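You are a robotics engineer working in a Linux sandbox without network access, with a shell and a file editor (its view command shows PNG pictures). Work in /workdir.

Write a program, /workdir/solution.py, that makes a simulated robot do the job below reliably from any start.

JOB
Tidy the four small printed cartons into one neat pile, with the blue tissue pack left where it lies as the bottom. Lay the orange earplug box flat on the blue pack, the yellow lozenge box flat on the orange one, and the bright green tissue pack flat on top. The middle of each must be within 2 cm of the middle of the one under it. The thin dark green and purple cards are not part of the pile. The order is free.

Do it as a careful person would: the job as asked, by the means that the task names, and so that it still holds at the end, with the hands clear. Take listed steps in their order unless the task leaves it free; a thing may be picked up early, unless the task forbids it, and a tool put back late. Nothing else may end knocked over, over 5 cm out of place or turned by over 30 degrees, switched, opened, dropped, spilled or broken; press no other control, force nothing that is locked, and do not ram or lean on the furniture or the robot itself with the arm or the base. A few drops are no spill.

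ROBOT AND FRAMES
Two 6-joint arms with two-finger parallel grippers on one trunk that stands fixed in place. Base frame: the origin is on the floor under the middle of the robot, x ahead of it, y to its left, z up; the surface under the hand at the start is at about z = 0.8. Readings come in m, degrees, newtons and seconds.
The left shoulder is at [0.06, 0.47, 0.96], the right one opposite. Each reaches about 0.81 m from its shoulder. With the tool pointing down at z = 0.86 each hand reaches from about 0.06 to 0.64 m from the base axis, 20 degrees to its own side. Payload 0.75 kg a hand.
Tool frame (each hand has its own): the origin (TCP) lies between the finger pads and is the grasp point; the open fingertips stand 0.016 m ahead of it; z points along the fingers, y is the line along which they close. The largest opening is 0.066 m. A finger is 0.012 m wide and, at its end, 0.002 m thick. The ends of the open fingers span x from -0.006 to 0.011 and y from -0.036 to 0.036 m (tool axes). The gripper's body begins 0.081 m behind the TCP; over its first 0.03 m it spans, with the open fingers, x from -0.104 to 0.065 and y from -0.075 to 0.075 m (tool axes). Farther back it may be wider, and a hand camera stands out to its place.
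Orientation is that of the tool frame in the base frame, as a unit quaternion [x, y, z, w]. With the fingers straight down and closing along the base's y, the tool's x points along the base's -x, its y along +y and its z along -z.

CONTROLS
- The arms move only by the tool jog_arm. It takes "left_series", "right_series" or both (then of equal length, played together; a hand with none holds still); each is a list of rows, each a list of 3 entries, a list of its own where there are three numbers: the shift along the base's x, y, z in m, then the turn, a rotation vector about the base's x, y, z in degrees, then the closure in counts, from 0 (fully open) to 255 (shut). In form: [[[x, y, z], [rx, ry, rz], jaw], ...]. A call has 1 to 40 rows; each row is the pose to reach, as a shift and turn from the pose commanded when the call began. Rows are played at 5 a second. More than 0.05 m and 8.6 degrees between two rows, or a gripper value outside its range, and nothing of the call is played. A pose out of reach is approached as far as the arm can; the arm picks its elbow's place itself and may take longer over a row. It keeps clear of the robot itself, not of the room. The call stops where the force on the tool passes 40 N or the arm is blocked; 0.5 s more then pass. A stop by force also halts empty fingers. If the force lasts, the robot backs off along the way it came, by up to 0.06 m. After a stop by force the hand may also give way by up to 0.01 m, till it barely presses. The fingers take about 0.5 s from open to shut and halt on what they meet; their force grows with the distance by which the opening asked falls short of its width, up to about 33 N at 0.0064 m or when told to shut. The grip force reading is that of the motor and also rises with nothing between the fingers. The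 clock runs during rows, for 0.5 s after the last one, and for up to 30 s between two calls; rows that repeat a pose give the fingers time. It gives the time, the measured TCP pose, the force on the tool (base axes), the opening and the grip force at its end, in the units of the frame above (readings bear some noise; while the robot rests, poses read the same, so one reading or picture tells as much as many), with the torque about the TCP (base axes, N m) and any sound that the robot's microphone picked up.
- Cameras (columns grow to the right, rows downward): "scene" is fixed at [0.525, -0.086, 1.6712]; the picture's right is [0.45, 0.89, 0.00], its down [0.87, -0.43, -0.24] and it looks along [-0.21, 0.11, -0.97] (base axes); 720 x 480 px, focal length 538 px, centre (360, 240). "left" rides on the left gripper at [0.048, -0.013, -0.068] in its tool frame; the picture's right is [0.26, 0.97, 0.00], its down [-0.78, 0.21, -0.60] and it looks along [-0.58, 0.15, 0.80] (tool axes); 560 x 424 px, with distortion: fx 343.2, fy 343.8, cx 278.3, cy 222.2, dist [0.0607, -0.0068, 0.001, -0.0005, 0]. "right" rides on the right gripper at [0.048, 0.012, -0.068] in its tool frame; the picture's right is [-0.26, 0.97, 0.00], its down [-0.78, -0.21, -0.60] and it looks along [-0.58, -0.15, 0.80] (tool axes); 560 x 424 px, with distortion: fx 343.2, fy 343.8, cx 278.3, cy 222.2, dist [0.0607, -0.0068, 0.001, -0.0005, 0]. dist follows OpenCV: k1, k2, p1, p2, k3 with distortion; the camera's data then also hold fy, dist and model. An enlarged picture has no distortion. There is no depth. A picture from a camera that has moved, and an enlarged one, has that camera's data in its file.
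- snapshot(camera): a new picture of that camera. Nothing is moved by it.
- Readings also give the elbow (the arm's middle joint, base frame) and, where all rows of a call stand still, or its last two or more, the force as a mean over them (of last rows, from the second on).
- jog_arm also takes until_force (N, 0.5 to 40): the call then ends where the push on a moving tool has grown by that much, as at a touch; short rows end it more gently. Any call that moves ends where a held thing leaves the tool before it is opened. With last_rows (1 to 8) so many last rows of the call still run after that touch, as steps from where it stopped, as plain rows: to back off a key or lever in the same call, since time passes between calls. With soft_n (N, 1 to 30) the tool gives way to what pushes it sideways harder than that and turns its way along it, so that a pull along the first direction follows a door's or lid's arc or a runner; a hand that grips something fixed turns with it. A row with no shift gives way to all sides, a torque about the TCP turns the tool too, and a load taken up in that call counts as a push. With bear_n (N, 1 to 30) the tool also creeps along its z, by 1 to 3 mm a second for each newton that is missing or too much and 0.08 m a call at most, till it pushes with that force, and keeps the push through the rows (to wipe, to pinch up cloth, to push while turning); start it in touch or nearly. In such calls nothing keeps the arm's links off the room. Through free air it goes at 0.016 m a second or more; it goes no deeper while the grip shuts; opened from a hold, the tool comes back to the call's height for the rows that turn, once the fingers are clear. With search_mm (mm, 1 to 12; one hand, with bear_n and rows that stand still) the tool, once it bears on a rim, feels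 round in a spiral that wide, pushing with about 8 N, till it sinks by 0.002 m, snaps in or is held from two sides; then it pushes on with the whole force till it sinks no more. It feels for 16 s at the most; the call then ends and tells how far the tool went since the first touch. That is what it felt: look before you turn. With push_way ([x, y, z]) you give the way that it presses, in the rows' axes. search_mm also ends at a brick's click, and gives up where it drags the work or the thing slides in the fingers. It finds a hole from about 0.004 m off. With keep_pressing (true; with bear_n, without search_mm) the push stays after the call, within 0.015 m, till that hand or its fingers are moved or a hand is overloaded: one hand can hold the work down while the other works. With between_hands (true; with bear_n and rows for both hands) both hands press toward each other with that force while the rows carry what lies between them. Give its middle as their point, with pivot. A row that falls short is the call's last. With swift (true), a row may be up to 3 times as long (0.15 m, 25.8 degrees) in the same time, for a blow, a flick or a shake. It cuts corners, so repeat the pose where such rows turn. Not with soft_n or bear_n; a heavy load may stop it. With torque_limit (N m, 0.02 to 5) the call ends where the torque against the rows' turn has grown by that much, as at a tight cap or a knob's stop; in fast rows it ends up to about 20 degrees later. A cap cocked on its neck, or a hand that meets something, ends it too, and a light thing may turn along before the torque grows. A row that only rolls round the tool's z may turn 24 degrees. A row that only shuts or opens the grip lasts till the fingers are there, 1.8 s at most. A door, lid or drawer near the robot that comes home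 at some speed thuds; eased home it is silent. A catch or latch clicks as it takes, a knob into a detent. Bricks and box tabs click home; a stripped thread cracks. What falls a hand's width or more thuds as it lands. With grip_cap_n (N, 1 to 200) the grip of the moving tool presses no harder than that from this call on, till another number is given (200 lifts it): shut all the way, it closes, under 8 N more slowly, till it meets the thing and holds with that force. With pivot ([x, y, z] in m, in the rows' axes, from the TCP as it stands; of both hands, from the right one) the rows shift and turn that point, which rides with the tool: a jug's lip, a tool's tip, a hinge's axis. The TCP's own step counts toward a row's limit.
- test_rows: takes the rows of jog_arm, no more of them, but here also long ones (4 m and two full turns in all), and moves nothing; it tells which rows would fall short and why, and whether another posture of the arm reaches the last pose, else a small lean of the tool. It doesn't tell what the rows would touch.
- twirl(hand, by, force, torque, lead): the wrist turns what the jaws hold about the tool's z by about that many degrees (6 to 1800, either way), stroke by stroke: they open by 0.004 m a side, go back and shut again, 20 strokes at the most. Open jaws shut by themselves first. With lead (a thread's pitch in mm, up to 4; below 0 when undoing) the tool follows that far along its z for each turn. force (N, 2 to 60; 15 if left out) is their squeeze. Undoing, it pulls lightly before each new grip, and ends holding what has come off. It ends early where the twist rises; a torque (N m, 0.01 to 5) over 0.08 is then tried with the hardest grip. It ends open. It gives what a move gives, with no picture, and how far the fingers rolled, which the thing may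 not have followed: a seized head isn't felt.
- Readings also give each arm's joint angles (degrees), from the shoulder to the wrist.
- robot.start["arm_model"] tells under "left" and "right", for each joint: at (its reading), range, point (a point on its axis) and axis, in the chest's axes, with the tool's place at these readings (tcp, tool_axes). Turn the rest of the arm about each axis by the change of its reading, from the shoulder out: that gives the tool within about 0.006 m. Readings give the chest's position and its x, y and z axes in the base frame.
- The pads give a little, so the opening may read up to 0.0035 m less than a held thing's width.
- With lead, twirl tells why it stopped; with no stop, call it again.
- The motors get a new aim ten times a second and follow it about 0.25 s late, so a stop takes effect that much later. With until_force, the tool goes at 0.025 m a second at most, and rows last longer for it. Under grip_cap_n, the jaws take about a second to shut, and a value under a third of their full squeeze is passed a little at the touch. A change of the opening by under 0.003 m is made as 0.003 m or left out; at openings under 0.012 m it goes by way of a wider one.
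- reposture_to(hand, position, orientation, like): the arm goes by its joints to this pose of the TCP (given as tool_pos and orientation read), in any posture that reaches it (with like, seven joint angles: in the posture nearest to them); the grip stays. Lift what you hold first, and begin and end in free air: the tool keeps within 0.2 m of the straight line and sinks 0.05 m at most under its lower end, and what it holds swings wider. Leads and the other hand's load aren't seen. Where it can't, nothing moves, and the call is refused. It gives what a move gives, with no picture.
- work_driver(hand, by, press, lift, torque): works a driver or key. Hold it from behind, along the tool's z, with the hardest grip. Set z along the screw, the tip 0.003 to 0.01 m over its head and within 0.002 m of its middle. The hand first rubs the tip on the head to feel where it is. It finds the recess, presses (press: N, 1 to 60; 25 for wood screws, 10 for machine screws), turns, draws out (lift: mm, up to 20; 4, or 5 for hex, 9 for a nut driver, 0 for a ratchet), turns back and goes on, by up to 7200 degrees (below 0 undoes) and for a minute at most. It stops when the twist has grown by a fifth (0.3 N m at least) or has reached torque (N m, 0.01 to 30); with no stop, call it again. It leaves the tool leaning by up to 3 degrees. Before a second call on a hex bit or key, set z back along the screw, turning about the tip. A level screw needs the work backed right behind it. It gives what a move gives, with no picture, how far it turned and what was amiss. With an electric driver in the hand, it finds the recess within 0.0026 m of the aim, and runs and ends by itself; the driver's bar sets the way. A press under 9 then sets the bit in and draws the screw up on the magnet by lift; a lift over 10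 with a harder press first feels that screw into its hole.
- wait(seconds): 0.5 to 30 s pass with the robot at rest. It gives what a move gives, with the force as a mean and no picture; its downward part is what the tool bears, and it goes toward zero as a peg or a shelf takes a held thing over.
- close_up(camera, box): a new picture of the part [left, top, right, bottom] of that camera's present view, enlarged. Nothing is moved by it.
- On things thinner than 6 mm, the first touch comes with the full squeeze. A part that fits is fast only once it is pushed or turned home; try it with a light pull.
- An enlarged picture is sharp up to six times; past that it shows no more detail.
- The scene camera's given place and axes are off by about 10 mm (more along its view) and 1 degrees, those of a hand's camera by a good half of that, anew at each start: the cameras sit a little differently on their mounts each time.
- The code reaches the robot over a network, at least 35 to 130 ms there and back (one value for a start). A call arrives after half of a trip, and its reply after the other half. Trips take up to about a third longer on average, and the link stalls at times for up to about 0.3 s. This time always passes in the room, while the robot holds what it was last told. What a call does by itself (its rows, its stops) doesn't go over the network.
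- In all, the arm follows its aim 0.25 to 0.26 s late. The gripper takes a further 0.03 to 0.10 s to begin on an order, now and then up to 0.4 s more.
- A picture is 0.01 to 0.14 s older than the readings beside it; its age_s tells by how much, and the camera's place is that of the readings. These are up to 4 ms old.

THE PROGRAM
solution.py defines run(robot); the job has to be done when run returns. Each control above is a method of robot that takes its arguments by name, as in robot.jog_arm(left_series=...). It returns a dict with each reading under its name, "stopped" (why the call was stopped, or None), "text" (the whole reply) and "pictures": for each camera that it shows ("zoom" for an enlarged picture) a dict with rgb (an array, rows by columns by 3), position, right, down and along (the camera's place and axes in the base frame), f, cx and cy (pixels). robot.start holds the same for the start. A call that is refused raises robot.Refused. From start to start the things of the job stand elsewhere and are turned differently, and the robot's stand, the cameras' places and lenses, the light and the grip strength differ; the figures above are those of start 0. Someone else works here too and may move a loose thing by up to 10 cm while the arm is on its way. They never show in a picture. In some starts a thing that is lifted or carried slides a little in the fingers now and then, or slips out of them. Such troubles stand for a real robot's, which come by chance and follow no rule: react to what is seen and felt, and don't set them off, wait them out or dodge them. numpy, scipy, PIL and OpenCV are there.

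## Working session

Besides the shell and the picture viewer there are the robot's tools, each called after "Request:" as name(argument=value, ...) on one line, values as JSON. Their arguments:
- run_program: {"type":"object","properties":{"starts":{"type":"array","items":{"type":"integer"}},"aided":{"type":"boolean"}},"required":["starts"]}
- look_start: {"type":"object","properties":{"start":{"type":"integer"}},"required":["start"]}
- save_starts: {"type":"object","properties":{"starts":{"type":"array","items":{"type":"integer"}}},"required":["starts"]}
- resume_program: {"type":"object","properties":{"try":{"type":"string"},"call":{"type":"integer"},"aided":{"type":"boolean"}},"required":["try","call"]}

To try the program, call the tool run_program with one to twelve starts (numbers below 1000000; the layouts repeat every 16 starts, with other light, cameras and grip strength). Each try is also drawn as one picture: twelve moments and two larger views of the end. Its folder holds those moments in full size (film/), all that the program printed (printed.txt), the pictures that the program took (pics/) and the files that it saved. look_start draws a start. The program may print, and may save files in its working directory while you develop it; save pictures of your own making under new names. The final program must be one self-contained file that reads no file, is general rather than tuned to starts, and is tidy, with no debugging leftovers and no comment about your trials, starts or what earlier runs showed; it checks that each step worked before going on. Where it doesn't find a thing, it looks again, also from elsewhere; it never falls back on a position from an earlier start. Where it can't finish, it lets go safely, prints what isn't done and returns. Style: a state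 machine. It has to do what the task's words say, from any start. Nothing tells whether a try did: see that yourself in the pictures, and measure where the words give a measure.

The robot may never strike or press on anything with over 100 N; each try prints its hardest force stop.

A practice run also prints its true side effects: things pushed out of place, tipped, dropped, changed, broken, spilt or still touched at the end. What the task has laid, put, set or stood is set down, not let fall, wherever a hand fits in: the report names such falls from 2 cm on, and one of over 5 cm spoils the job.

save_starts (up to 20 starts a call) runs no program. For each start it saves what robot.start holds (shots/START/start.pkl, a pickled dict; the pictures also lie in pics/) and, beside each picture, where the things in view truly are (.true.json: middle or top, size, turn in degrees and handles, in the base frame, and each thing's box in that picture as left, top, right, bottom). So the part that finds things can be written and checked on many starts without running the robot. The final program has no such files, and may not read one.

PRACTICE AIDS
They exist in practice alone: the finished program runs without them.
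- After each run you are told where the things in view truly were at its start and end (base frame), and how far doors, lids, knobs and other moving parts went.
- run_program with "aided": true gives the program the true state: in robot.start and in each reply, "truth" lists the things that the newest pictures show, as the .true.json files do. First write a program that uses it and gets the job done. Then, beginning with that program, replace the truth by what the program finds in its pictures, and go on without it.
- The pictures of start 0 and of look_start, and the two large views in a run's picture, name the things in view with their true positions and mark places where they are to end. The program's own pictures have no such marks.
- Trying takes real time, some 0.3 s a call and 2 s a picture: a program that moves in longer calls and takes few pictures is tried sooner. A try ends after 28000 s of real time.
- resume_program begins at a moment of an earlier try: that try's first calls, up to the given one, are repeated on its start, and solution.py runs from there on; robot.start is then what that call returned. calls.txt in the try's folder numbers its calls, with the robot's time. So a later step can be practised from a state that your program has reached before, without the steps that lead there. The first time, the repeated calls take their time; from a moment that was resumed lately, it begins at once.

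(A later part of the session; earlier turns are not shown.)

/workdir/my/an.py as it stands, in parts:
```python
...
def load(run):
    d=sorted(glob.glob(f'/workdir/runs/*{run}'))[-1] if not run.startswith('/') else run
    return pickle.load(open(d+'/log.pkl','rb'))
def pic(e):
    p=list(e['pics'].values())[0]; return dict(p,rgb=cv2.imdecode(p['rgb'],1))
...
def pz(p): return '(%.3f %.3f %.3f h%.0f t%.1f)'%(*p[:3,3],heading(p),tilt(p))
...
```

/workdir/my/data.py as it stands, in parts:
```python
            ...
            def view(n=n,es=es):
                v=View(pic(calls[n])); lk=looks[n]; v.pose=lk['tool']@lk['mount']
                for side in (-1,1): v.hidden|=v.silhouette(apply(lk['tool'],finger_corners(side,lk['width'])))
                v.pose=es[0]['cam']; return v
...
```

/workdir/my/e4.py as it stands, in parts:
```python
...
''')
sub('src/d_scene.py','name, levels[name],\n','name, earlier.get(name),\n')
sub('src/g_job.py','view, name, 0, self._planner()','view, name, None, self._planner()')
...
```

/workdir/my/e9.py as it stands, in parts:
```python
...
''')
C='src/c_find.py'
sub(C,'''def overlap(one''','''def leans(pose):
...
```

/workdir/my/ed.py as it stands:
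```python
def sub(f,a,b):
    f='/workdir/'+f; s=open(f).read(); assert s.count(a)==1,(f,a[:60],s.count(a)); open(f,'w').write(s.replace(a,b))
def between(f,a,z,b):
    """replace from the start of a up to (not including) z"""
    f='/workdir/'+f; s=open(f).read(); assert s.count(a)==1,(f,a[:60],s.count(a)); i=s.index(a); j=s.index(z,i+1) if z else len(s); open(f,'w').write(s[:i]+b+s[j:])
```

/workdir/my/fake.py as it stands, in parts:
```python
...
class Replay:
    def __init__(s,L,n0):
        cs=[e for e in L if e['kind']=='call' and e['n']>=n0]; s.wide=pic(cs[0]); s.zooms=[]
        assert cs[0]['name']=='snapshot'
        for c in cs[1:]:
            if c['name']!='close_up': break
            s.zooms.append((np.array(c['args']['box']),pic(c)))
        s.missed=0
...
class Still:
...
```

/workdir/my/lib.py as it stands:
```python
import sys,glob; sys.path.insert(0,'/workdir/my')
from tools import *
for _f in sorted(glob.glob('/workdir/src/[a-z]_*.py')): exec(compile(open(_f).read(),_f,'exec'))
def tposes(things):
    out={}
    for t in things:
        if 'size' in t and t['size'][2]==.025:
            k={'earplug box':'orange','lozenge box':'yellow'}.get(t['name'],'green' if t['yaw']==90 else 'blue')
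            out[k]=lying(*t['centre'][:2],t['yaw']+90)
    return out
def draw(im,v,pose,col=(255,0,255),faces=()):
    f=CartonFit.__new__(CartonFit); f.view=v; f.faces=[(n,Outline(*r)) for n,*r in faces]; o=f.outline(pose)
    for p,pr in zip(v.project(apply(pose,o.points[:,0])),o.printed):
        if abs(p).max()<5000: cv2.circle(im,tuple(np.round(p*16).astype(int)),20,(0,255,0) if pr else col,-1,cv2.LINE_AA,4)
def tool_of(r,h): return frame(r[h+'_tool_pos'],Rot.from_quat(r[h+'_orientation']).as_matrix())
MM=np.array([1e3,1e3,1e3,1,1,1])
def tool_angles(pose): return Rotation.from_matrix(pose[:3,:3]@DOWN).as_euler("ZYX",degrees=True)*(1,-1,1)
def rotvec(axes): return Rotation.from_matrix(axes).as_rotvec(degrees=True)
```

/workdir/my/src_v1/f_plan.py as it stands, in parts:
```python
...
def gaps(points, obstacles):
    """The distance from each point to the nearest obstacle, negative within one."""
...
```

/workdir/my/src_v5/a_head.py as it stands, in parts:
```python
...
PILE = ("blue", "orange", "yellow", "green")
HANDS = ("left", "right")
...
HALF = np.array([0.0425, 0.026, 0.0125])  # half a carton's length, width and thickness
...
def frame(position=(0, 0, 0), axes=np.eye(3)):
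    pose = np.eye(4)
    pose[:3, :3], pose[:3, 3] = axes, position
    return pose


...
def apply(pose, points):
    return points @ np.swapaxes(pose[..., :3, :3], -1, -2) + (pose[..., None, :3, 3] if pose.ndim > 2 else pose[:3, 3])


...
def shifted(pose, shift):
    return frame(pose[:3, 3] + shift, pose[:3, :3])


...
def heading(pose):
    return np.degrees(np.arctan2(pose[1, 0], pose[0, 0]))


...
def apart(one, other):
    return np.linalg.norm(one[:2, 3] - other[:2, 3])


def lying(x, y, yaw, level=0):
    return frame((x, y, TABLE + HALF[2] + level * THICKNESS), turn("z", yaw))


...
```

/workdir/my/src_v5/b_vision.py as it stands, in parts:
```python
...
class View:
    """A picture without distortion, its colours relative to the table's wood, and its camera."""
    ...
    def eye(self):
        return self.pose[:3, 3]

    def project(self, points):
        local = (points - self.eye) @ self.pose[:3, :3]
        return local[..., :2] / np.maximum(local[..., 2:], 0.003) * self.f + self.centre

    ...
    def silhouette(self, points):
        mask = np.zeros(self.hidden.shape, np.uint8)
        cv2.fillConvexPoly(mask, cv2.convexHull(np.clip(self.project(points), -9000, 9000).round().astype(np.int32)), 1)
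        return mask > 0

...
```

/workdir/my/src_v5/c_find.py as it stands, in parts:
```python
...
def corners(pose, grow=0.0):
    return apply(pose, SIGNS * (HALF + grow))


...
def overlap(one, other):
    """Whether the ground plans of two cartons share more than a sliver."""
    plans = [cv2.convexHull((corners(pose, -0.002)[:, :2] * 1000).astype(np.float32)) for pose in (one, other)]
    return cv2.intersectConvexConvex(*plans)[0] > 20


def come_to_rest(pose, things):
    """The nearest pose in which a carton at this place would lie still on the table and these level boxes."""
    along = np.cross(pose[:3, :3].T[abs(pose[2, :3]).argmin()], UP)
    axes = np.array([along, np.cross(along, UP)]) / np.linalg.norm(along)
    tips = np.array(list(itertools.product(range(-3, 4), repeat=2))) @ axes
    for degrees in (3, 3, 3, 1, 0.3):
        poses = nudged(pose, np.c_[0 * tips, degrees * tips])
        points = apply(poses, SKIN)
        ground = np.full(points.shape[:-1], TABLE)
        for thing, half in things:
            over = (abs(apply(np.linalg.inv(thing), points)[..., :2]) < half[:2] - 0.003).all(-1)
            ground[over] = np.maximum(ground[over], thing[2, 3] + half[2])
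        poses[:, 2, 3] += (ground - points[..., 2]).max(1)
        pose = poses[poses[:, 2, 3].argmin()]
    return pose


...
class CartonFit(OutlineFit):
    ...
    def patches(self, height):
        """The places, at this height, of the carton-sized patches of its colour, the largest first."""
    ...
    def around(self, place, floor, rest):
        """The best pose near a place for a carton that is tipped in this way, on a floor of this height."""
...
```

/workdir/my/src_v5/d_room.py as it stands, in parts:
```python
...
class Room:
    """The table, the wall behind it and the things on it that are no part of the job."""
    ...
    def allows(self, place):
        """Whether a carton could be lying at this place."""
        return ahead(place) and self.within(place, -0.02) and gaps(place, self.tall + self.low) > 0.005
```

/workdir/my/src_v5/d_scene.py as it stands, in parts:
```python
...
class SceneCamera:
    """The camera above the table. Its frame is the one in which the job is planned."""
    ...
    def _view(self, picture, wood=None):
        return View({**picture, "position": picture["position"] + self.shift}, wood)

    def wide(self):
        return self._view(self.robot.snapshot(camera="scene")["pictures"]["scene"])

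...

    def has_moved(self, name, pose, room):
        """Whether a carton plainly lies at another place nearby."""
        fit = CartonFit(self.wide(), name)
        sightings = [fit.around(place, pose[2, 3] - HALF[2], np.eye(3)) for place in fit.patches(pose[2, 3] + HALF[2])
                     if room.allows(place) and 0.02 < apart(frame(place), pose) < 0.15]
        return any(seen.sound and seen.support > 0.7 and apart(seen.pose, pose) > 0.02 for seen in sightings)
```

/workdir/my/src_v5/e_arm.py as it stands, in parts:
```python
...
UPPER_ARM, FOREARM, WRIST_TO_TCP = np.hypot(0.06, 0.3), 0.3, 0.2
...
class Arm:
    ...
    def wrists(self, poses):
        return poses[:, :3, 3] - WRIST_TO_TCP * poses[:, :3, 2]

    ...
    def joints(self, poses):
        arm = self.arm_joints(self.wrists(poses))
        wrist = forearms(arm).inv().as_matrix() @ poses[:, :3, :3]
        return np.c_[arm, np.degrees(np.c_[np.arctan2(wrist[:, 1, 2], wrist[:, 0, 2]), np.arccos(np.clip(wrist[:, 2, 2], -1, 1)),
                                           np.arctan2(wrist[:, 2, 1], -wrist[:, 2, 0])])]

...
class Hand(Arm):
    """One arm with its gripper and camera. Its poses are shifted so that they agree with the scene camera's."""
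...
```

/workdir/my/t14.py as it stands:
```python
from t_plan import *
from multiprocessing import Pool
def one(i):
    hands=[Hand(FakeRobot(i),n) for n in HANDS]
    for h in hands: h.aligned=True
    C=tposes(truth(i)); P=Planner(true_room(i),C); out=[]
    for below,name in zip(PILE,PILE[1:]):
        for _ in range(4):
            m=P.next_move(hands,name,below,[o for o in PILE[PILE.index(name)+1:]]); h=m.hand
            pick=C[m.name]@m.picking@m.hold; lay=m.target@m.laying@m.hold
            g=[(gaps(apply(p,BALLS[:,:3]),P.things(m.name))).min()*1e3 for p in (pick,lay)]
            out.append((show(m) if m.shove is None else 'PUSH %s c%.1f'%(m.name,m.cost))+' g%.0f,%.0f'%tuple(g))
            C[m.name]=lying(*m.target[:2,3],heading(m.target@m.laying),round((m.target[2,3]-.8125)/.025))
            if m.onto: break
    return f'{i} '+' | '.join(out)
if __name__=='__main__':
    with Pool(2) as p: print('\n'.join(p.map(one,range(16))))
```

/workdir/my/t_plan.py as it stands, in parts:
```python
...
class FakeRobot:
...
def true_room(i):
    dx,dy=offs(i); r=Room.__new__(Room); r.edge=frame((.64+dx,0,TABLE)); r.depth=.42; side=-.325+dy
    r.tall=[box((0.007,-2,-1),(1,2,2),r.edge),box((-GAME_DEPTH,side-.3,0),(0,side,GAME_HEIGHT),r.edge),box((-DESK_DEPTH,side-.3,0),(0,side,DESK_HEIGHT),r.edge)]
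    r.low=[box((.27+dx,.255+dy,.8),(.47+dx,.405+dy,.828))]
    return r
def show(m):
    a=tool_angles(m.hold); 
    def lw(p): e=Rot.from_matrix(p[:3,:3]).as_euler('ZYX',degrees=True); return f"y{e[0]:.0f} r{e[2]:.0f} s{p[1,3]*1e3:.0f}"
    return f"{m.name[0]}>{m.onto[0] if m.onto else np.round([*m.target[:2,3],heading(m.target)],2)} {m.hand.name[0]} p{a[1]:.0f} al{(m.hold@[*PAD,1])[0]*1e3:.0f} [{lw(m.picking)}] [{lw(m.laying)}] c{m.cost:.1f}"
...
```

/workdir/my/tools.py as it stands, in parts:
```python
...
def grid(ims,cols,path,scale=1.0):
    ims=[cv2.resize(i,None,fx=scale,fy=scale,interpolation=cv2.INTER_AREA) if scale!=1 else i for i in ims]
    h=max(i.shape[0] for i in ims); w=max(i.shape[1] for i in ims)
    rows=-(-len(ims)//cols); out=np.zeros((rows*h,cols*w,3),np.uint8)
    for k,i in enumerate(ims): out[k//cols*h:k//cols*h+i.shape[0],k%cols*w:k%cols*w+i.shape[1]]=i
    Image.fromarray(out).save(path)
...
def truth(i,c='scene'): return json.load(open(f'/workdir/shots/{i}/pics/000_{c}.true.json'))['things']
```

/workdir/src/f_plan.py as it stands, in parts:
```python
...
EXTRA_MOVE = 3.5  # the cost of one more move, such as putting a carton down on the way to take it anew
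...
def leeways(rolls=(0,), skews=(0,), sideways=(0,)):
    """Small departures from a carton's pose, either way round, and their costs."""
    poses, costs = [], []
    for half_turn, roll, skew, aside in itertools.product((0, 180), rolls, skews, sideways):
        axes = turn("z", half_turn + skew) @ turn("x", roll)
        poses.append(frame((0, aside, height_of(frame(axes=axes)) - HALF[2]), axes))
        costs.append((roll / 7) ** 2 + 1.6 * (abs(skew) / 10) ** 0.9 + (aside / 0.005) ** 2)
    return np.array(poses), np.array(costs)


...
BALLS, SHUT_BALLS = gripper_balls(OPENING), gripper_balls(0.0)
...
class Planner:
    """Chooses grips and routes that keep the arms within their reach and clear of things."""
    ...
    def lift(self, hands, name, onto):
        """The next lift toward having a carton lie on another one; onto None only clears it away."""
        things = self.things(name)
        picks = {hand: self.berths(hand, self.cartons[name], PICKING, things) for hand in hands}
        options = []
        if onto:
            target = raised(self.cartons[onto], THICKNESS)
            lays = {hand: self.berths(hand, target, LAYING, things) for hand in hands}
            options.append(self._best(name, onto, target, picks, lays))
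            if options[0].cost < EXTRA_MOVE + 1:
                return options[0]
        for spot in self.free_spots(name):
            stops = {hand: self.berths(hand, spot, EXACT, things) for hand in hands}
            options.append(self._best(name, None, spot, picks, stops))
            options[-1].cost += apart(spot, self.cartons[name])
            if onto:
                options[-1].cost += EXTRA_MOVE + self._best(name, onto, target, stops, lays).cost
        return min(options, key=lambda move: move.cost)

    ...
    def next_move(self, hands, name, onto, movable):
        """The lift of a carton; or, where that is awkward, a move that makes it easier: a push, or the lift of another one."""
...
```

```bash
cd /workdir/my && python an.py 024_start1018 0 700 survey,state | cut -c1-200; grep -n -i "stopped\|force" ../runs/024_start1018/calls.txt | head
```

```text
 16 survey  b(0.458 0.013 0.813 h108 t0.0) o(0.395 -0.104 0.813 h0 t0.0) y(0.248 0.116 0.813 h-180 t0.0) g(0.343 -0.173 0.813 h0 t0.0)
 19 align   corr [0. 0. 0. 0.] None
 26 survey  b(0.458 0.013 0.813 h108 t0.0) o(0.395 -0.104 0.813 h0 t0.0) y(0.248 0.116 0.813 h-180 t0.0) g(0.343 -0.173 0.813 h0 t0.0)
 29 align   corr [-0.021  0.007  0.     0.   ] None
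 36 survey  b(0.458 0.013 0.813 h108 t0.0) o(0.395 -0.104 0.813 h0 t0.0) y(0.248 0.116 0.813 h0 t0.0) g(0.343 -0.173 0.813 h0 t0.0)
 36 plan    corr [-0.021  0.007 -0.023  0.017] ('orange', 'blue', 'right', 'p35', 'c1.6')
 82 survey  o(0.460 0.014 0.838 h107 t0.0) b(0.458 0.013 0.813 h108 t0.0) y(0.248 0.116 0.813 h-180 t0.0) g(0.344 -0.178 0.813 h177 t0.0)
 82 plan    corr [-0.021  0.007 -0.023  0.017] ('yellow', 'orange', 'left', 'p30', 'c0.2')
125 survey  y(0.462 0.016 0.863 h108 t0.0) o(0.460 0.014 0.838 h107 t0.0) b(0.458 0.013 0.813 h108 t0.0) g(0.344 -0.178 0.813 h-3 t0.0)
125 plan    corr [-0.021  0.007 -0.023  0.017] ('green', 'yellow', 'right', 'p40', 'c1.3')
178 survey  g(0.331 -0.074 0.813 h136 t0.0) y(0.460 0.013 0.863 h107 t0.0) o(0.460 0.014 0.838 h107 t0.0) b(0.458 0.013 0.813 h108 t0.0)
178 plan    corr [-0.021  0.007 -0.023  0.017] ('green', 'yellow', 'left', 'p30', 'c0.2')
232 survey  g(0.336 -0.062 0.813 h137 t0.0) y(0.460 0.013 0.863 h107 t0.0) o(0.460 0.014 0.838 h107 t0.0) b(0.458 0.013 0.813 h108 t0.0)
232 plan    corr [-0.021  0.007 -0.023  0.017] ('green', 'yellow', 'left', 'p30', 'c0.7')
289 survey  g(0.339 -0.061 0.813 h137 t0.0) y(0.460 0.013 0.863 h107 t0.0) o(0.460 0.014 0.838 h107 t0.0) b(0.458 0.013 0.813 h108 t0.0)
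289 plan    corr [-0.021  0.007 -0.023  0.017] ('green', 'yellow', 'left', 'p-25', 'c0.8')
361 survey  g(0.281 -0.000 0.813 h136 t0.0) y(0.460 0.013 0.863 h107 t0.0) o(0.460 0.014 0.838 h107 t0.0) b(0.458 0.013 0.813 h108 t0.0)
361 plan    corr [-0.021  0.007 -0.023  0.017] ('green', 'yellow', 'left', 'p25', 'c1.3')
414 survey  g(0.501 0.119 0.813 h137 t0.0) y(0.460 0.013 0.863 h107 t0.0) o(0.460 0.014 0.838 h107 t0.0) b(0.458 0.013 0.813 h108 t0.0)
414 plan    corr [-0.021  0.007 -0.023  0.017] ('green', 'yellow', 'left', 'p30', 'c1.7')
469 survey  g(0.338 -0.061 0.813 h137 t0.0) y(0.460 0.013 0.863 h107 t0.0) o(0.460 0.014 0.838 h107 t0.0) b(0.458 0.013 0.813 h108 t0.0)
469 plan    corr [-0.021  0.007 -0.023  0.017] ('green', None, 'right', 'p20', 'c0.0')
493 survey  g(0.294 -0.109 0.813 h137 t0.0) y(0.460 0.013 0.863 h107 t0.0) o(0.460 0.014 0.838 h107 t0.0) b(0.458 0.013 0.813 h108 t0.0)
493 plan    corr [-0.021  0.007 -0.023  0.017] ('green', 'yellow', 'left', 'p50', 'c1.3')
537 survey  g(0.460 0.013 0.888 h108 t0.0) o(0.460 0.014 0.838 h107 t0.0) b(0.458 0.013 0.813 h108 t0.0)
571 survey  g(0.472 0.018 0.863 h108 t0.0) o(0.460 0.014 0.838 h107 t0.0) b(0.458 0.013 0.813 h108 t0.0)
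```

View /workdir/runs/024_start1018/film.png

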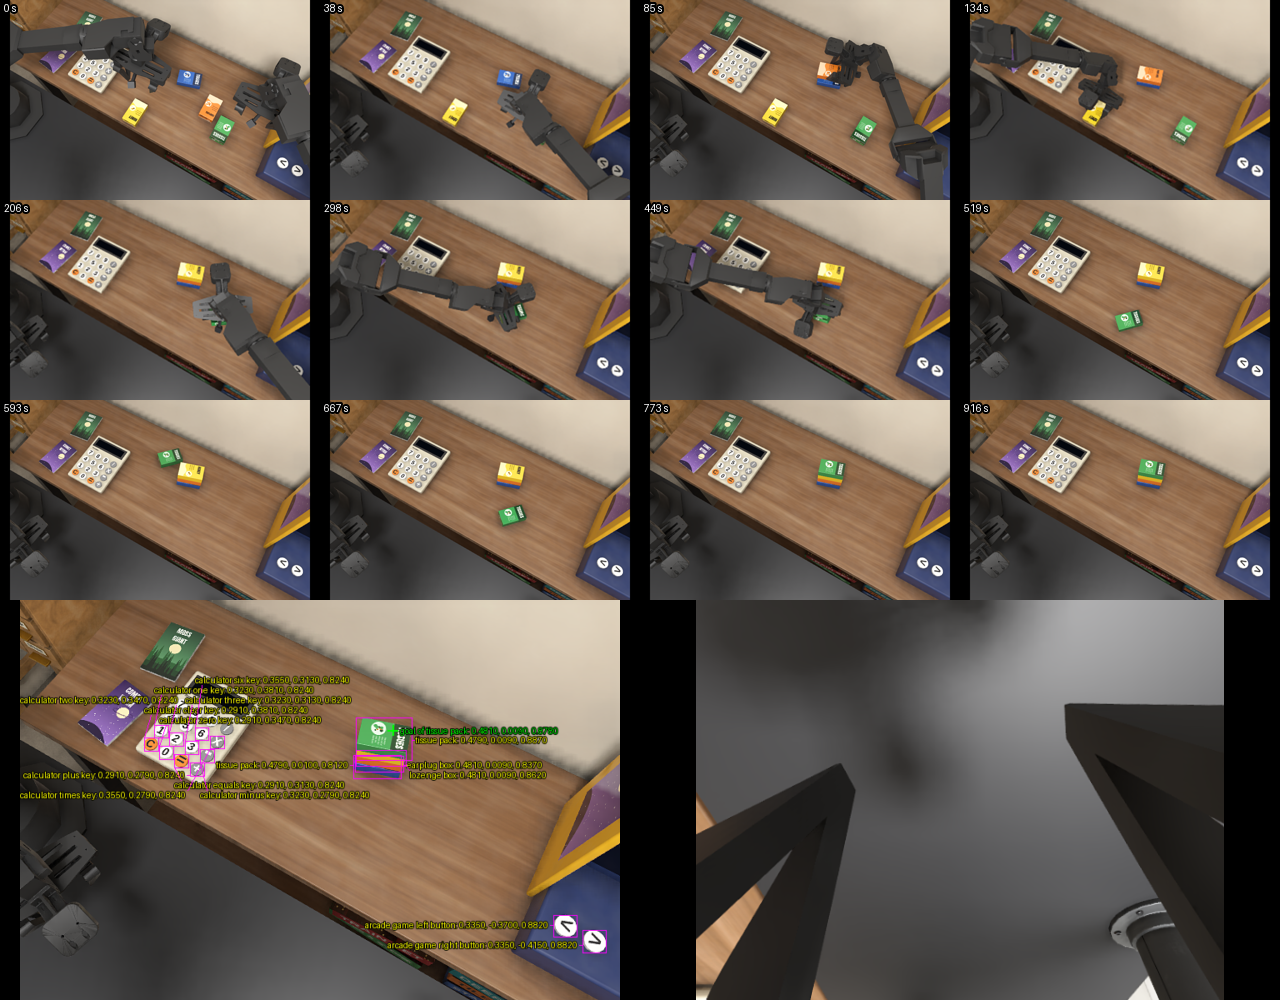

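```bash
cd /workdir/my && cat > q7.py <<'EOF'
from fake import *
L=load('024_start1018')
sc_shift=None
ims=[]
for e in L:
    if e['kind']=='call' and e['state']=='carry' and e['name']=='snapshot' and e['args']['camera']=='scene':
        st=[s for s in L if s['kind']=='state' and s['n']<=e['n']][-1]; name=st['move']['onto']; pose=st['cartons'][name]
        room=Room.__new__(Room); room.__dict__.update(st['room'])
        cam=[r for r in L if r['kind']=='rest'][-1]['cam']
        v=View(pic(e)); v.pose[:3,3]=cam[:3,3]
        fit=CartonFit(v,name); im=gam(v.rgb.clip(0,255),.8).copy(); draw(im,v,pose,(0,255,255))
        for place in fit.patches(pose[2,3]+HALF[2]):
            if room.allows(place) and 0.02<apart(frame(place),pose)<.15:
                s=fit.around(place,pose[2,3]-HALF[2],np.eye(3)); draw(im,v,s.pose)
                print(e['n'],name,place.round(3),pz(s.pose),{k:round(float(x),2) for k,x in s.__dict__.items() if k!='pose'},s.sound)
        u,w=v.project(pose[:3,3]).astype(int); c=im[max(w-90,0):w+90,u-135:u+135]; c=cv2.resize(c,(540,360)); cv2.putText(c,str(e['n']),(5,20),0,.6,(255,255,255),2); ims.append(c)
grid(ims,3,'a.png',.8)
for e in L:
    if e['kind']=='call' and e['reply'].get('stopped'): print(e['n'],e['state'],e['reply']['stopped'])
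EOF
python q7.py; python an.py 024_start1018 520 575 near,follow,survey | cut -c1-170
```

```text
520 set_do  move l 1 err [0.2 -0.3 -0.4 0.0 0.0 0.0] z 0.8948 F [1.1 0.8 4.3]
521 set_do  move l 1 err [-0.1 0.0 1.1 -0.2 -0.2 -0.0] z 0.8939 F [ 3.  -2.   4.8]
522 set_do  move l 1 err [0.1 -0.5 1.1 -0.1 0.0 -0.1] z 0.8930 F [0.3 0.2 5.9]
523 set_do  move l 1 err [0.2 -0.2 1.5 -0.2 0.0 0.1] z 0.8925 F [ 1.5 -0.2  6. ]
524 set_do  move l 1 err [0.3 -0.1 1.6 0.0 -0.1 0.1] z 0.8921 F [-0.3  0.7  7.4]
525 set_do  move l 1 err [0.2 -0.5 1.8 -0.3 -0.1 0.0] z 0.8919 F [ 2.6 -0.8  8.3]
528 releas  move l 6 err [-0.1 1.5 -3.6 0.7 0.2 -0.1] z 0.9197 F [ 13.8 -12.7  -5. ]
529 releas  move l 1 err [1.8 -0.2 1.5 0.1 0.0 -0.2] z 0.9412 F [-1.  -0.2 -8.8]
531 park    move l 19 err [-0.0 -1.4 1.5 -0.3 -0.2 -0.1] z 0.9515 F [ 3.1  8.2 -5.2]
537 survey  g(0.460 0.013 0.888 h108 t0.0) o(0.460 0.014 0.838 h107 t0.0) b(0.458 0.013 0.813 h108 t0.0)
539 search  move r 14 err [-1.0 0.9 0.4 0.1 0.0 0.2] z 0.9876 F [-12.  -18.6  -6.3]
542 search  move r 14 err [-0.6 1.1 0.5 -0.2 -0.0 0.1] z 0.9505 F [-2.9 13.2  2.3]
545 search  move r 21 err [-0.4 0.6 0.6 0.3 -0.1 0.1] z 0.9978 F [-12.4  -9.8  -6.1]
549 search  move r 21 err [1.0 -0.1 0.2 -0.3 0.0 -0.0] z 0.9502 F [-1.7 14.1  2.1]
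552 search  move r 23 err [0.1 -0.8 0.0 0.2 0.2 -0.1] z 0.9872 F [-21.4 -12.9  -7.5]
556 search  move r 23 err [0.5 -1.0 0.4 -0.0 -0.3 -0.0] z 0.9504 F [-2.4 13.6  2.6]
558 search  move l 16 err [-0.2 0.2 0.4 0.1 0.2 0.4] z 0.9976 F [-12.1   9.1  -4.8]
561 search  move l 16 err [0.3 -0.9 0.1 0.1 0.1 0.0] z 0.9501 F [ -1.8 -13.4   2.5]
563 search  move l 19 err [-0.6 -0.0 -0.3 -0.2 -0.0 0.1] z 0.9869 F [-17.7   8.8  -5.2]
566 search  move l 19 err [0.9 -0.2 -0.0 0.3 -0.2 -0.1] z 0.9500 F [ -1.8 -11.6   2.4]
571 survey  g(0.472 0.018 0.863 h108 t0.0) o(0.460 0.014 0.838 h107 t0.0) b(0.458 0.013 0.813 h108 t0.0)
573 search  move r 16 err [0.3 -0.6 0.1 0.4 -0.1 -0.3] z 0.9873 F [-12.3 -19.8  -7.9]Traceback (most recent call last):
  File "/workdir/my/q7.py", line 16, in <module>
    u,w=v.project(pose[:3,3]).astype(int); c=im[max(w-90,0):w+90,u-135:u+135]; c=cv2.resize(c,(540,360)); cv2.putText(c,str(e['n']),(5,20),0,.6,(255,255,255),2); ims.append(c)
                                                                                 ~~~~~~~~~~^^^^^^^^^^^^^
cv2.error: OpenCV(4.12.0) /io/opencv/modules/imgproc/src/resize.cpp:4208: error: (-215:Assertion failed) !ssize.empty() in function 'resize'
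```

View /workdir/my/a.png

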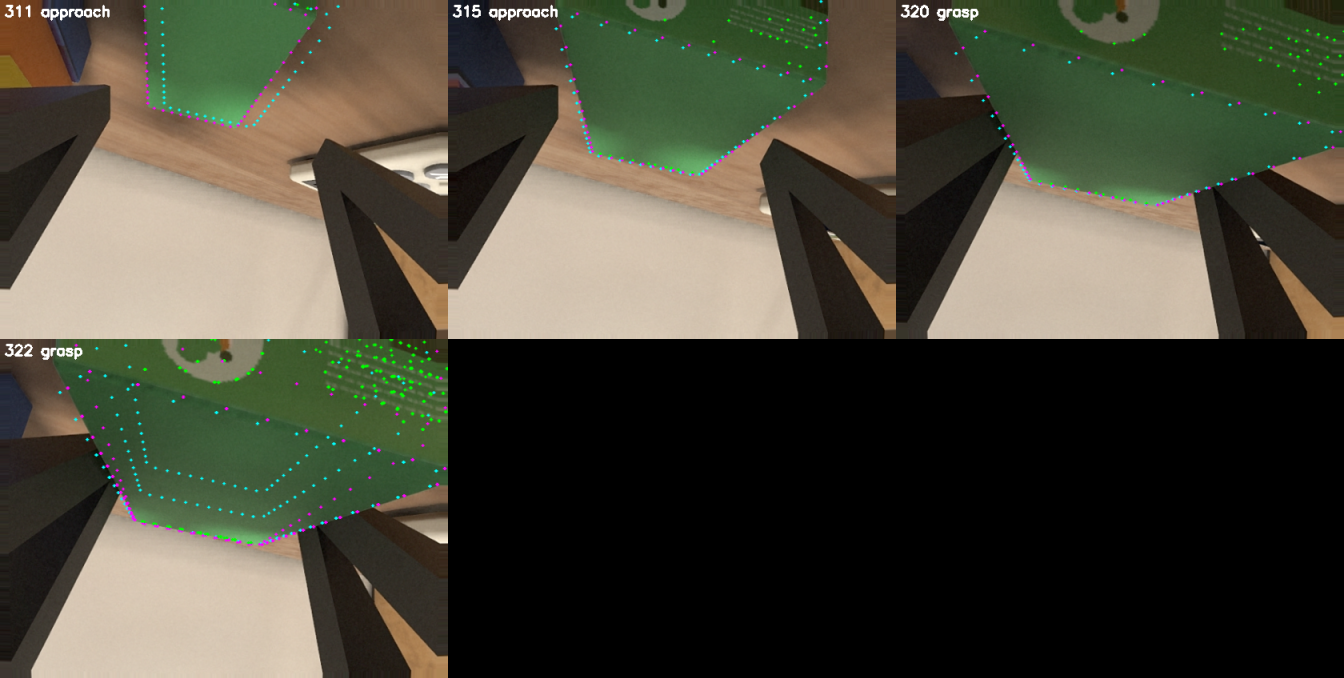

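```bash
cd /workdir/my && sed -i "s/if r\['kind'\]=='rest'\]\[-1\]/if r['kind']=='rest' and r['state']=='survey'][-1]/" q7.py && cat >> q7.py <<'EOF'
e=[e for e in L if e['kind']=='survey' and e['n']==537][0]
print({n:pz(p) for n,p in e['earlier'].items()})
a,b=e['cartons']['green'],e['earlier']['yellow']
plans=[cv2.convexHull((corners(pose,-0.002)[:,:2]*1000).astype(np.float32)) for pose in (a,b)]
print(overlap(a,b),cv2.intersectConvexConvex(*plans)[0],[p.reshape(-1,2).tolist() for p in plans])
EOF
python q7.py
```

```text
59 blue [0.434 0.008 0.825] (0.459 0.016 0.813 h113 t0.0) {'seen': 0.8, 'support': 0.8, 'ridges': 0.62, 'printed': 0.2, 'fill': 0.05, 'cover': 1.0} True
103 orange [0.439 0.006 0.85 ] (0.448 0.010 0.837 h105 t0.0) {'seen': 0.8, 'support': 0.74, 'ridges': 0.86, 'printed': 0.2, 'fill': -0.14, 'cover': 1.0} False
148 yellow [0.438 0.007 0.875] (0.436 0.007 0.862 h109 t0.0) {'seen': 0.82, 'support': 0.73, 'ridges': 0.85, 'printed': 0.2, 'fill': -0.09, 'cover': 0.99} True
198 yellow [0.44  0.006 0.875] (0.436 0.006 0.862 h105 t0.0) {'seen': 0.91, 'support': 0.78, 'ridges': 0.85, 'printed': 0.2, 'fill': -0.01, 'cover': 1.0} True
256 yellow [0.44  0.006 0.875] (0.436 0.006 0.862 h105 t0.0) {'seen': 0.89, 'support': 0.77, 'ridges': 0.85, 'printed': 0.2, 'fill': -0.03, 'cover': 1.0} True
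321 yellow [0.439 0.006 0.875] (0.436 0.006 0.862 h105 t0.0) {'seen': 0.86, 'support': 0.73, 'ridges': 0.85, 'printed': 0.2, 'fill': -0.06, 'cover': 1.0} True
381 yellow [0.44  0.006 0.875] (0.436 0.006 0.862 h104 t0.0) {'seen': 0.89, 'support': 0.76, 'ridges': 0.84, 'printed': 0.2, 'fill': -0.05, 'cover': 1.0} True
436 yellow [0.44  0.007 0.875] (0.436 0.006 0.862 h105 t0.0) {'seen': 0.89, 'support': 0.79, 'ridges': 0.85, 'printed': 0.2, 'fill': -0.0, 'cover': 1.0} True
514 yellow [0.438 0.003 0.875] (0.438 0.007 0.863 h110 t0.0) {'seen': 0.84, 'support': 0.73, 'ridges': 0.83, 'printed': 0.2, 'fill': -0.12, 'cover': 0.99} False
149 put_aside stopped in row 4 (right hand): the force on the tool passed its limit at 40 N (the readings are from after the stop); the commanded pose is now the measured one
{'green': '(0.460 0.013 0.888 h107 t0.0)', 'yellow': '(0.460 0.013 0.863 h107 t0.0)', 'orange': '(0.460 0.014 0.838 h107 t0.0)', 'blue': '(0.458 0.013 0.813 h108 t0.0)'}
False 0.0 [[[494.75885009765625, -18.283498764038086], [470.0484313964844, 58.85530471801758], [424.3365478515625, 44.21208953857422], [424.3363952636719, 44.211936950683594], [449.04681396484375, -32.92686462402344], [494.7586975097656, -18.28365135192871]], [[495.0184020996094, -18.139514923095703], [470.7301940917969, 59.133277893066406], [424.9389343261719, 44.74028015136719], [424.93780517578125, 44.739898681640625], [449.2259826660156, -32.532894134521484], [495.01727294921875, -18.1398983001709]]]
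```

View /workdir/my/a.png

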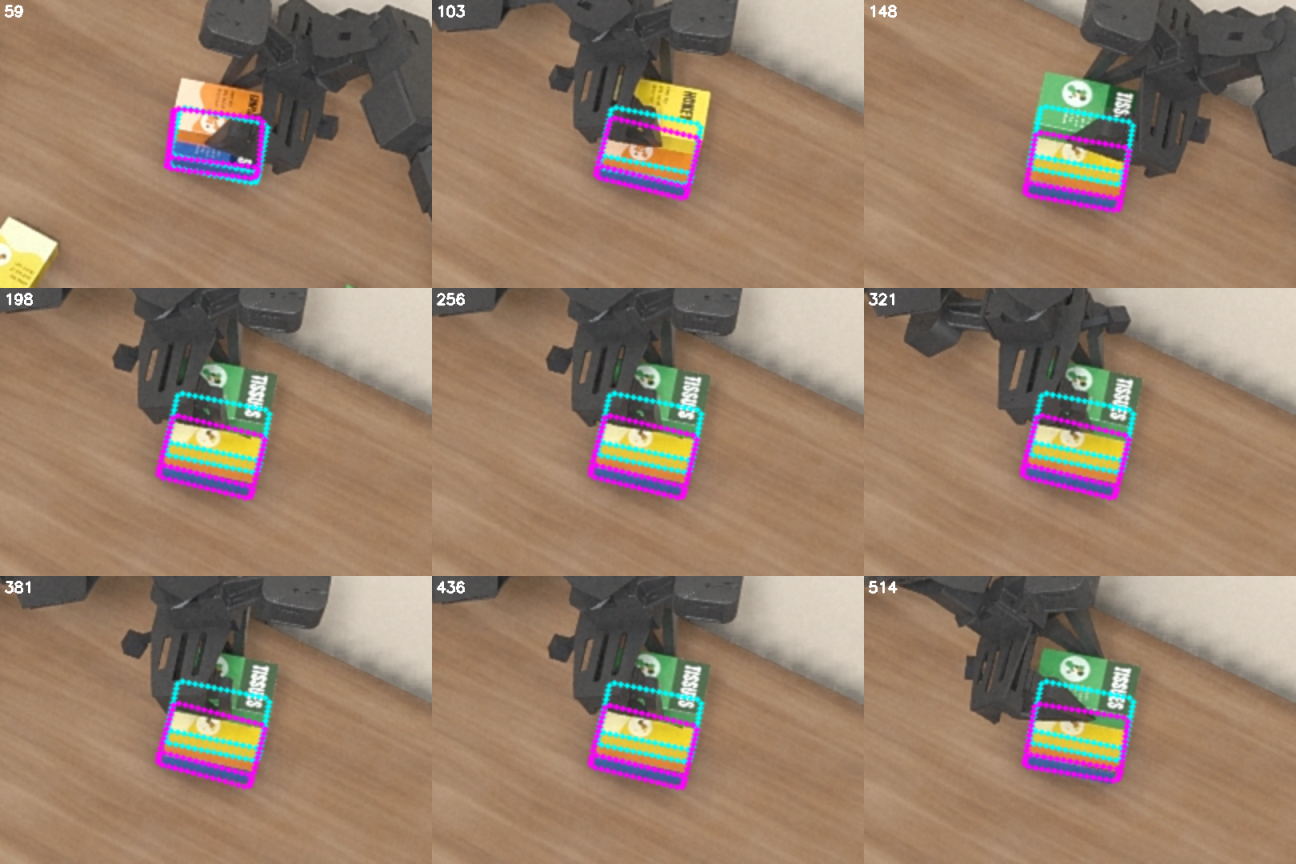

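```bash
cd /workdir/my && python - <<'EOF'
from ed import *
between('src/c_find.py','''    plans = [cv2.convexHull(''','''

def come_to_rest''','''    angles = np.radians(np.arange(180))
    first, second = (corners(pose)[:, :2] @ np.array([np.cos(angles), np.sin(angles)]) for pose in (one, other))
    return np.minimum(first.max(0) - second.min(0), second.max(0) - first.min(0)).min() > 0.005
''')
between('src/d_scene.py','''    def has_moved''',None,'''    def has_moved(self, name, pose, room):
        """Whether a carton plainly lies at another place nearby, and shows its colour where it had none before."""
        fit = CartonFit(self.wide(), name)
        strayed = fit.own & ~fit.view.silhouette(corners(pose, 0.004))
        sightings = [fit.around(place, pose[2, 3] - HALF[2], np.eye(3)) for place in fit.patches(pose[2, 3] + HALF[2])
                     if room.allows(place) and 0.02 < apart(frame(place), pose) < 0.15]
        return any(seen.sound and seen.support > 0.7 and strayed[fit.view.silhouette(corners(seen.pose))].mean() > 0.15
                   for seen in sightings)
''')
EOF
cat > t16.py <<'EOF'
from fake import *
from multiprocessing import Pool
import os
def one(d):
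    cv2.setNumThreads(1); L=load(d); out=[]
    cams=[r for r in L if r['kind']=='rest' and r['state']=='survey']
    if not cams: return out
    for e in L:
        if e['kind']=='call' and e['state']=='carry' and e['name']=='snapshot' and e['args']['camera']=='scene':
            st=[s for s in L if s['kind']=='state' and s['n']<e['n']][-1]; name=st['move']['onto']; pose=st['cartons'][name]
            room=Room.__new__(Room); room.__dict__.update(st['room'])
            p=pic(e); sc=SceneCamera(Still(p)); sc.shift=cams[-1]['cam'][:3,3]-p['position']
            fit=CartonFit(sc.wide(),name); strayed=fit.own&~fit.view.silhouette(corners(pose,.004)); best=0
            for place in fit.patches(pose[2,3]+HALF[2]):
                if room.allows(place) and 0.02<apart(frame(place),pose)<.15:
                    s=fit.around(place,pose[2,3]-HALF[2],np.eye(3))
                    if s.sound: best=max(best,strayed[fit.view.silhouette(corners(s.pose))].mean())
            out.append((os.path.basename(d),e['n'],name,round(best,3),sc.has_moved(name,pose,room)))
    return out
if __name__=='__main__':
    D=[d for d in sorted(glob.glob('/workdir/runs/02[0-9]_*')) if os.path.exists(d+'/log.pkl')]
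    with Pool(2) as p: R=sum(p.map(one,D),[])
    print(len(R),'checks;',sum(r[4] for r in R),'alarms'); [print(r) for r in sorted(R,key=lambda r:-r[3])[:10]]
    L=load('024_start1018'); e=[e for e in L if e['kind']=='survey' and e['n']==537][0]
    print(overlap(e['cartons']['green'],e['earlier']['yellow']),[overlap(lying(0,0,0),lying(0,y,0)) for y in (0,.04,.046,.048,.06)])
    for e in L:
        if e['kind']=='call' and 147<=e['n']<=151 and e['name']=='jog_arm': r=e['reply']; print(e['n'],r['right_joint angles'],r['right_wrist_force'],r['right_tool_pos'],[np.round(x[0],3).tolist() for x in e['args']['right_series']])
EOF
time python t16.py
```

```text
156 checks; 0 alarms
('020_start136', 59, 'blue', 0, False)
('020_start136', 141, 'orange', 0, False)
('020_start136', 190, 'yellow', 0, False)
('020_start168', 59, 'blue', 0, False)
('020_start168', 120, 'orange', 0, False)
('020_start168', 163, 'yellow', 0, False)
('020_start175', 59, 'blue', 0, False)
('020_start175', 146, 'orange', 0, False)
('020_start175', 189, 'yellow', 0, False)
('020_start18', 59, 'blue', 0, False)
True [np.True_, np.True_, np.True_, np.False_, np.False_]
149 [36.3, 56.5, 0.0, 31.2, 42.2, 79.5, -75.8] [8.7, 6.4, 4.2] [0.4856, 0.0065, 0.9444] [[-0.001, -0.001, 0.029], [-0.002, -0.001, 0.035], [-0.002, -0.002, 0.042], [-0.002, -0.002, 0.052], [-0.002, -0.002, 0.052]]
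150 [36.3, 55.0, 0.0, 29.3, 41.9, 80.2, -74.5] [6.1, 3.0, -6.8] [0.4873, 0.0069, 0.971] [[0.001, 0.002, 0.006], [0.0, 0.001, 0.037], [-0.0, 0.001, 0.045], [-0.0, 0.001, 0.054], [-0.0, 0.001, 0.054]]
real	0m17.321s
user	0m27.291s
sys	0m1.839s
```

```bash
cd /workdir/my && cat > /tmp/t17.py <<'EOF'
import sys; sys.path.insert(0,'/workdir/my')
from fake import *
res=[]
for run in ('024_start1018','024_start1013','024_start1020','024_start1008'):
    L=load(run); cams=[r for r in L if r['kind']=='rest' and r['state']=='survey']
    for e in [e for e in L if e['kind']=='call' and e['state']=='survey' and e['name']=='snapshot'][2:6]:
        st=[s for s in L if s['kind']=='state' and s['n']>=e['n']][0]; room=Room.__new__(Room); room.__dict__.update(st['room'])
        p=pic(e); sc=SceneCamera(Still(p)); sc.shift=cams[-1]['cam'][:3,3]-p['position']
        C=st['cartons']; name=max([n for n in C if apart(C[n],C['blue'])<.02],key=lambda n:C[n][2,3])
        print(run,name,[int(sc.has_moved(name,shifted(C[name],C[name][:3,:3]@d),room)) for d in [(0,0,0),(.03,0,0),(0,.03,0),(0,-.03,0),(.05,.02,0),(-.08,0,0)]])
EOF
python /tmp/t17.py; sed -i 's/1.6 \* (abs(skew) \/ 10) \*\* 0.9/2.6 * (abs(skew) \/ 10) ** 0.9/' ../src/f_plan.py && python t14.py > /tmp/after2.txt; diff /tmp/after.txt /tmp/after2.txt
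```

```text
024_start1018 blue [0, 0, 1, 1, 1, 1]
024_start1018 orange [0, 1, 1, 1, 1, 1]
024_start1018 yellow [0, 1, 1, 1, 1, 1]
024_start1018 yellow [0, 1, 1, 1, 1, 1]
024_start1013 blue [0, 1, 1, 1, 1, 1]
024_start1013 blue [0, 1, 1, 1, 1, 1]
024_start1013 orange [0, 1, 1, 1, 1, 1]
024_start1013 yellow [0, 0, 1, 1, 1, 1]
024_start1020 blue [0, 0, 1, 1, 1, 1]
024_start1020 orange [0, 1, 1, 1, 1, 1]
024_start1020 orange [0, 1, 1, 1, 1, 1]
024_start1020 yellow [0, 1, 1, 1, 1, 1]
024_start1008 blue [0, 1, 1, 1, 1, 1]
024_start1008 blue [0, 1, 1, 1, 1, 1]
024_start1008 orange [0, 1, 1, 1, 1, 1]
024_start1008 yellow [0, 1, 1, 1, 1, 1]
9,10c9,10
< 8 o>b r p25 al0 [y180 r0 s0] [y0 r0 s0] c0.1 g72,8 | y>o l p55 al0 [y180 r0 s0] [y-174 r5 s0] c3.4 g63,7 | g>y r p10 al0 [y0 r0 s0] [y180 r0 s0] c0.0 g25,8
< 9 o>b r p55 al0 [y180 r0 s0] [y-20 r0 s0] c4.4 g38,6 | y>o l p15 al0 [y0 r0 s0] [y180 r0 s0] c0.3 g8,8 | g>y l p25 al0 [y180 r0 s0] [y0 r0 s0] c0.1 g138,8
---
> 8 o>b r p25 al0 [y180 r0 s0] [y0 r0 s0] c0.1 g72,8 | y>o l p55 al0 [y180 r0 s0] [y-174 r5 s0] c4.0 g63,7 | g>y r p10 al0 [y0 r0 s0] [y180 r0 s0] c0.0 g25,8
> 9 o>[  0.39  -0.06 -45.  ] r p10 al0 [y180 r0 s0] [y0 r0 s0] c3.7 g82,57 | o>b l p25 al0 [y0 r0 s0] [y180 r0 s0] c0.1 g46,8 | y>o l p15 al0 [y0 r0 s0] [y0 r0 s0] c0.2 g8,8 | g>y l p20 al0 [y180 r0 s0] [y0 r0 s0] c0.0 g122,8
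16c16
< 15 o>b r p55 al0 [y180 r0 s0] [y20 r0 s0] c5.4 g46,6 | y>[0.34 0.06 0.  ] l p10 al0 [y0 r0 s0] [y0 r0 s0] c5.0 g56,138 | y>o r p50 al0 [y0 r0 s0] [y0 r0 s0] c1.4 g129,8 | g>y r p55 al0 [y180 r0 s0] [y0 r0 s0] c1.4 g172,8
---
> 15 o>b r p50 al0 [y180 r0 s0] [y12 r5 s0] c6.6 g49,7 | y>o l p55 al-20 [y180 r0 s0] [y0 r-5 s0] c4.0 g44,7 | g>y r p55 al0 [y180 r0 s0] [y0 r5 s0] c2.3 g172,7
```

```bash
cd /workdir/my && grep -n "abs(skew)" ../src/f_plan.py && cat > /tmp/t18.py <<'EOF'
import sys; sys.path.insert(0,'/workdir/my')
from t_plan import *
i=15; hands=[Hand(FakeRobot(i),n) for n in HANDS]
for h in hands: h.aligned=True
C=tposes(truth(i)); P=Planner(true_room(i),C)
for below,name in zip(PILE,PILE[1:]):
    for _ in range(3):
        m=P.next_move(hands,name,below,[]); h=m.hand
        out=[]
        for p in (m.source@m.picking@m.hold,m.target@m.laying@m.hold):
            out.append('wall %.0f reach %.0f bend %.0f'%(1e3*(gaps(apply(p,BALLS[:,:3]),P.room.tall)-BALLS[:,3]).min(),1e3*(UPPER_ARM+FOREARM-np.linalg.norm(h.wrists(p[None])-h.shoulder)),h.joints(p[None])[0,2]))
        print(show(m),out)
        C[m.name]=lying(*m.target[:2,3],heading(m.target@m.laying),round((m.target[2,3]-.8125)/.025))
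        if m.onto: break
EOF
python /tmp/t18.py; sed -i 's/2.6 \* (abs(skew) \/ 10) \*\* 0.9/1.6 * (abs(skew) \/ 10) ** 0.9/' ../src/f_plan.py; echo; python /tmp/t18.py
```

```text
43:        costs.append((roll / 7) ** 2 + 2.6 * (abs(skew) / 10) ** 0.9 + (aside / 0.005) ** 2)
o>b r p50 al0 [y180 r0 s0] [y12 r5 s0] c6.6 ['wall 14 reach 201 bend 96', 'wall 30 reach 17 bend 27']
y>o l p55 al-20 [y180 r0 s0] [y0 r-5 s0] c4.0 ['wall 278 reach 258 bend 110', 'wall 49 reach 16 bend 26']
g>y r p55 al0 [y180 r0 s0] [y0 r5 s0] c2.3 ['wall 91 reach 259 bend 110', 'wall 30 reach 17 bend 27']

o>b r p55 al0 [y180 r0 s0] [y20 r0 s0] c5.4 ['wall 14 reach 210 bend 98', 'wall 34 reach 31 bend 37']
y>[0.34 0.06 0.  ] l p10 al0 [y0 r0 s0] [y0 r0 s0] c5.0 ['wall 188 reach 126 bend 75', 'wall 213 reach 125 bend 75']
y>o r p50 al0 [y0 r0 s0] [y0 r0 s0] c1.4 ['wall 303 reach 63 bend 53', 'wall 34 reach 24 bend 32']
g>y r p55 al0 [y180 r0 s0] [y0 r0 s0] c1.4 ['wall 91 reach 259 bend 110', 'wall 34 reach 28 bend 35']
```

```bash
cd /workdir/my && python - <<'EOF'
from ed import *
sub('src/f_plan.py','options[0].cost < EXTRA_MOVE + 1:','options[0].cost < EXTRA_MOVE:')
EOF
python t14.py > /tmp/after2.txt; diff /tmp/after.txt /tmp/after2.txt; cd ..; awk 'length>=124 {print FILENAME":"FNR": "$0}' src/*.py
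```

```text
10c10
< 9 o>b r p55 al0 [y180 r0 s0] [y-20 r0 s0] c4.4 g38,6 | y>o l p15 al0 [y0 r0 s0] [y180 r0 s0] c0.3 g8,8 | g>y l p25 al0 [y180 r0 s0] [y0 r0 s0] c0.1 g138,8
---
> 9 o>[  0.39  -0.06 -45.  ] r p10 al0 [y180 r0 s0] [y0 r0 s0] c3.7 g82,57 | o>b l p25 al0 [y0 r0 s0] [y180 r0 s0] c0.1 g46,8 | y>o l p15 al0 [y0 r0 s0] [y0 r0 s0] c0.2 g8,8 | g>y l p20 al0 [y180 r0 s0] [y0 r0 s0] c0.0 g122,8
src/b_vision.py:15:             np.clip(np.median(a[wood]) - WOOD_CHROMA[0], -0.06, 0.06), np.clip(np.median(b[wood]) - WOOD_CHROMA[1], -0.07, 0.07))
src/b_vision.py:143:         return np.where(np.isnan(support), np.where(outline.printed, 0.2, 0.45), support) @ outline.weight / outline.weight.sum()
src/b_vision.py:152:             support = np.mean([self._support(outline, pixels + offsets[..., None] * normals + slide * normals[:, ::-1] * (1, -1),
src/b_vision.py:174:         return (len(rim) / outline.rim.sum(), padded_mean(rim, 0.0, 1), padded_mean(ridges, 0.4, 6), padded_mean(printed, 0.2, 20))
src/b_vision.py:188:         fits = [self.refine(nudged(prior, step), prior, spread, gap * 0.7) for step in np.r_[steps[:tries], np.zeros((1, 6))]]
src/c_find.py:133:         """The share of the carton's colour nearby that lies within the outline; mostly only the shades found there count."""
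src/c_find.py:142:         return Sighting(pose, *self.quality(pose), self.likeness[inside].mean() if inside.any() else -1.0, self.cover(pose))
src/c_find.py:181:         places += [hint for hint in filter(allowed, hints) if all(np.linalg.norm(hint - place) > 0.025 for place in places)]
src/c_find.py:182:         sightings = sorted((self.around(place, floor, np.eye(3)) for place in places), key=lambda sighting: -sighting.merit)
src/c_find.py:207:         """The carton's pose in the tool frame, given the last one; it is taken to have slid only if the picture says so."""
src/c_find.py:208:         sightings = [self.near(pose, UNMOVED)] + [self.near(shifted(pose, sink * down), IN_FINGERS) for sink in (0, 0.012, 0.024)]
src/c_find.py:214:     """The pose and print of a carton in plain view, or None. closer gives a better view of a place; old is its last pose."""
src/d_room.py:67:     while side > -0.5 and any(view.silhouette(apply(pose, SIGNS * half)).sum() > 600 for pose, half in game_boxes(edge, side)):
src/d_room.py:105:         self.tall = [box((0.004, -2, -1), (1, 2, 2), self.edge)] + game_boxes(self.edge, find_game(view, self.edge, cartons))
src/e_arm.py:68:         return np.c_[arm, np.degrees(np.c_[np.arctan2(wrist[:, 1, 2], wrist[:, 0, 2]), np.arccos(np.clip(wrist[:, 2, 2], -1, 1)),
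src/e_arm.py:192:         self.go(frame((min(x, 0.19), self.side * np.clip(self.side * y, 0.15, 0.24), max(z, TABLE + 0.2)), self.pose[:3, :3]))
src/f_plan.py:20:         balls += [(x, side * (width / 2 + 0.02), -0.063, 0.015) for x in (-0.015, 0.029)] + [(0.054, side * 0.0135, -0.076, 0.016)]
src/f_plan.py:21:         balls += [(side * (0.032 - 0.17 * abs(y)), y, z, 0.006) for y in np.linspace(-0.072, 0.072, 7) for z in (-0.084, -0.102)]
src/f_plan.py:55:     tips = np.array([finger_corners(side, OPENING)[:2] - back * UP for side in (-1, 1) for back in np.arange(0, 0.03, 0.003)])
src/f_plan.py:115:                 + shortfall(joints[:, 4], 32, 16) + shortfall(81 - joints[:, 1], 10, 3) + shortfall(160 - joints[:, 2], 15, 3))
src/f_plan.py:164:         places = np.array(list(itertools.product(np.arange(0.28, 0.56, 0.055), np.arange(-0.18, 0.19, 0.06), [TABLE + HALF[2]])))
src/f_plan.py:193:         tip, tools = pose[:3, 3] + (height / 2 + 0.008) * UP, itertools.product(range(0, 360, 45), (-25, -10, 5, 20, 35, 50))
src/f_plan.py:200:             target = face_up(nudged(pose, np.r_[(way * (length + height) + UP * (length - height)) / 2, 90 * np.cross(UP, way)]))
src/f_plan.py:214:             options.append(Move(name, None, pose, target, hand, hold, np.eye(4), np.eye(4), cost, stroke * way @ pose[:3, :3]))
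src/f_plan.py:226:         """The lift of a carton; or, where that is awkward, a move that makes it easier: a push, or the lift of another one."""
src/f_plan.py:257:         rows = effort(step_between(paths[:, :-1].reshape(-1, 4, 4), paths[:, 1:].reshape(-1, 4, 4)), 0.028).reshape(len(ways), -1)
src/f_plan.py:271:     """Tool poses along ways whose corners give the wrist's place and its three angles, which keeps the wrist from flipping."""
src/g_job.py:264:         return self._planner().next_move(self.hands, name, onto, [other for other in todo if other != name and other in self.prints])
src/g_job.py:276:             guesses = [frame((*place[:2], expected[2, 3]), expected[:3, :3]) for place in fit.patches(expected[2, 3] + HALF[2])]
```

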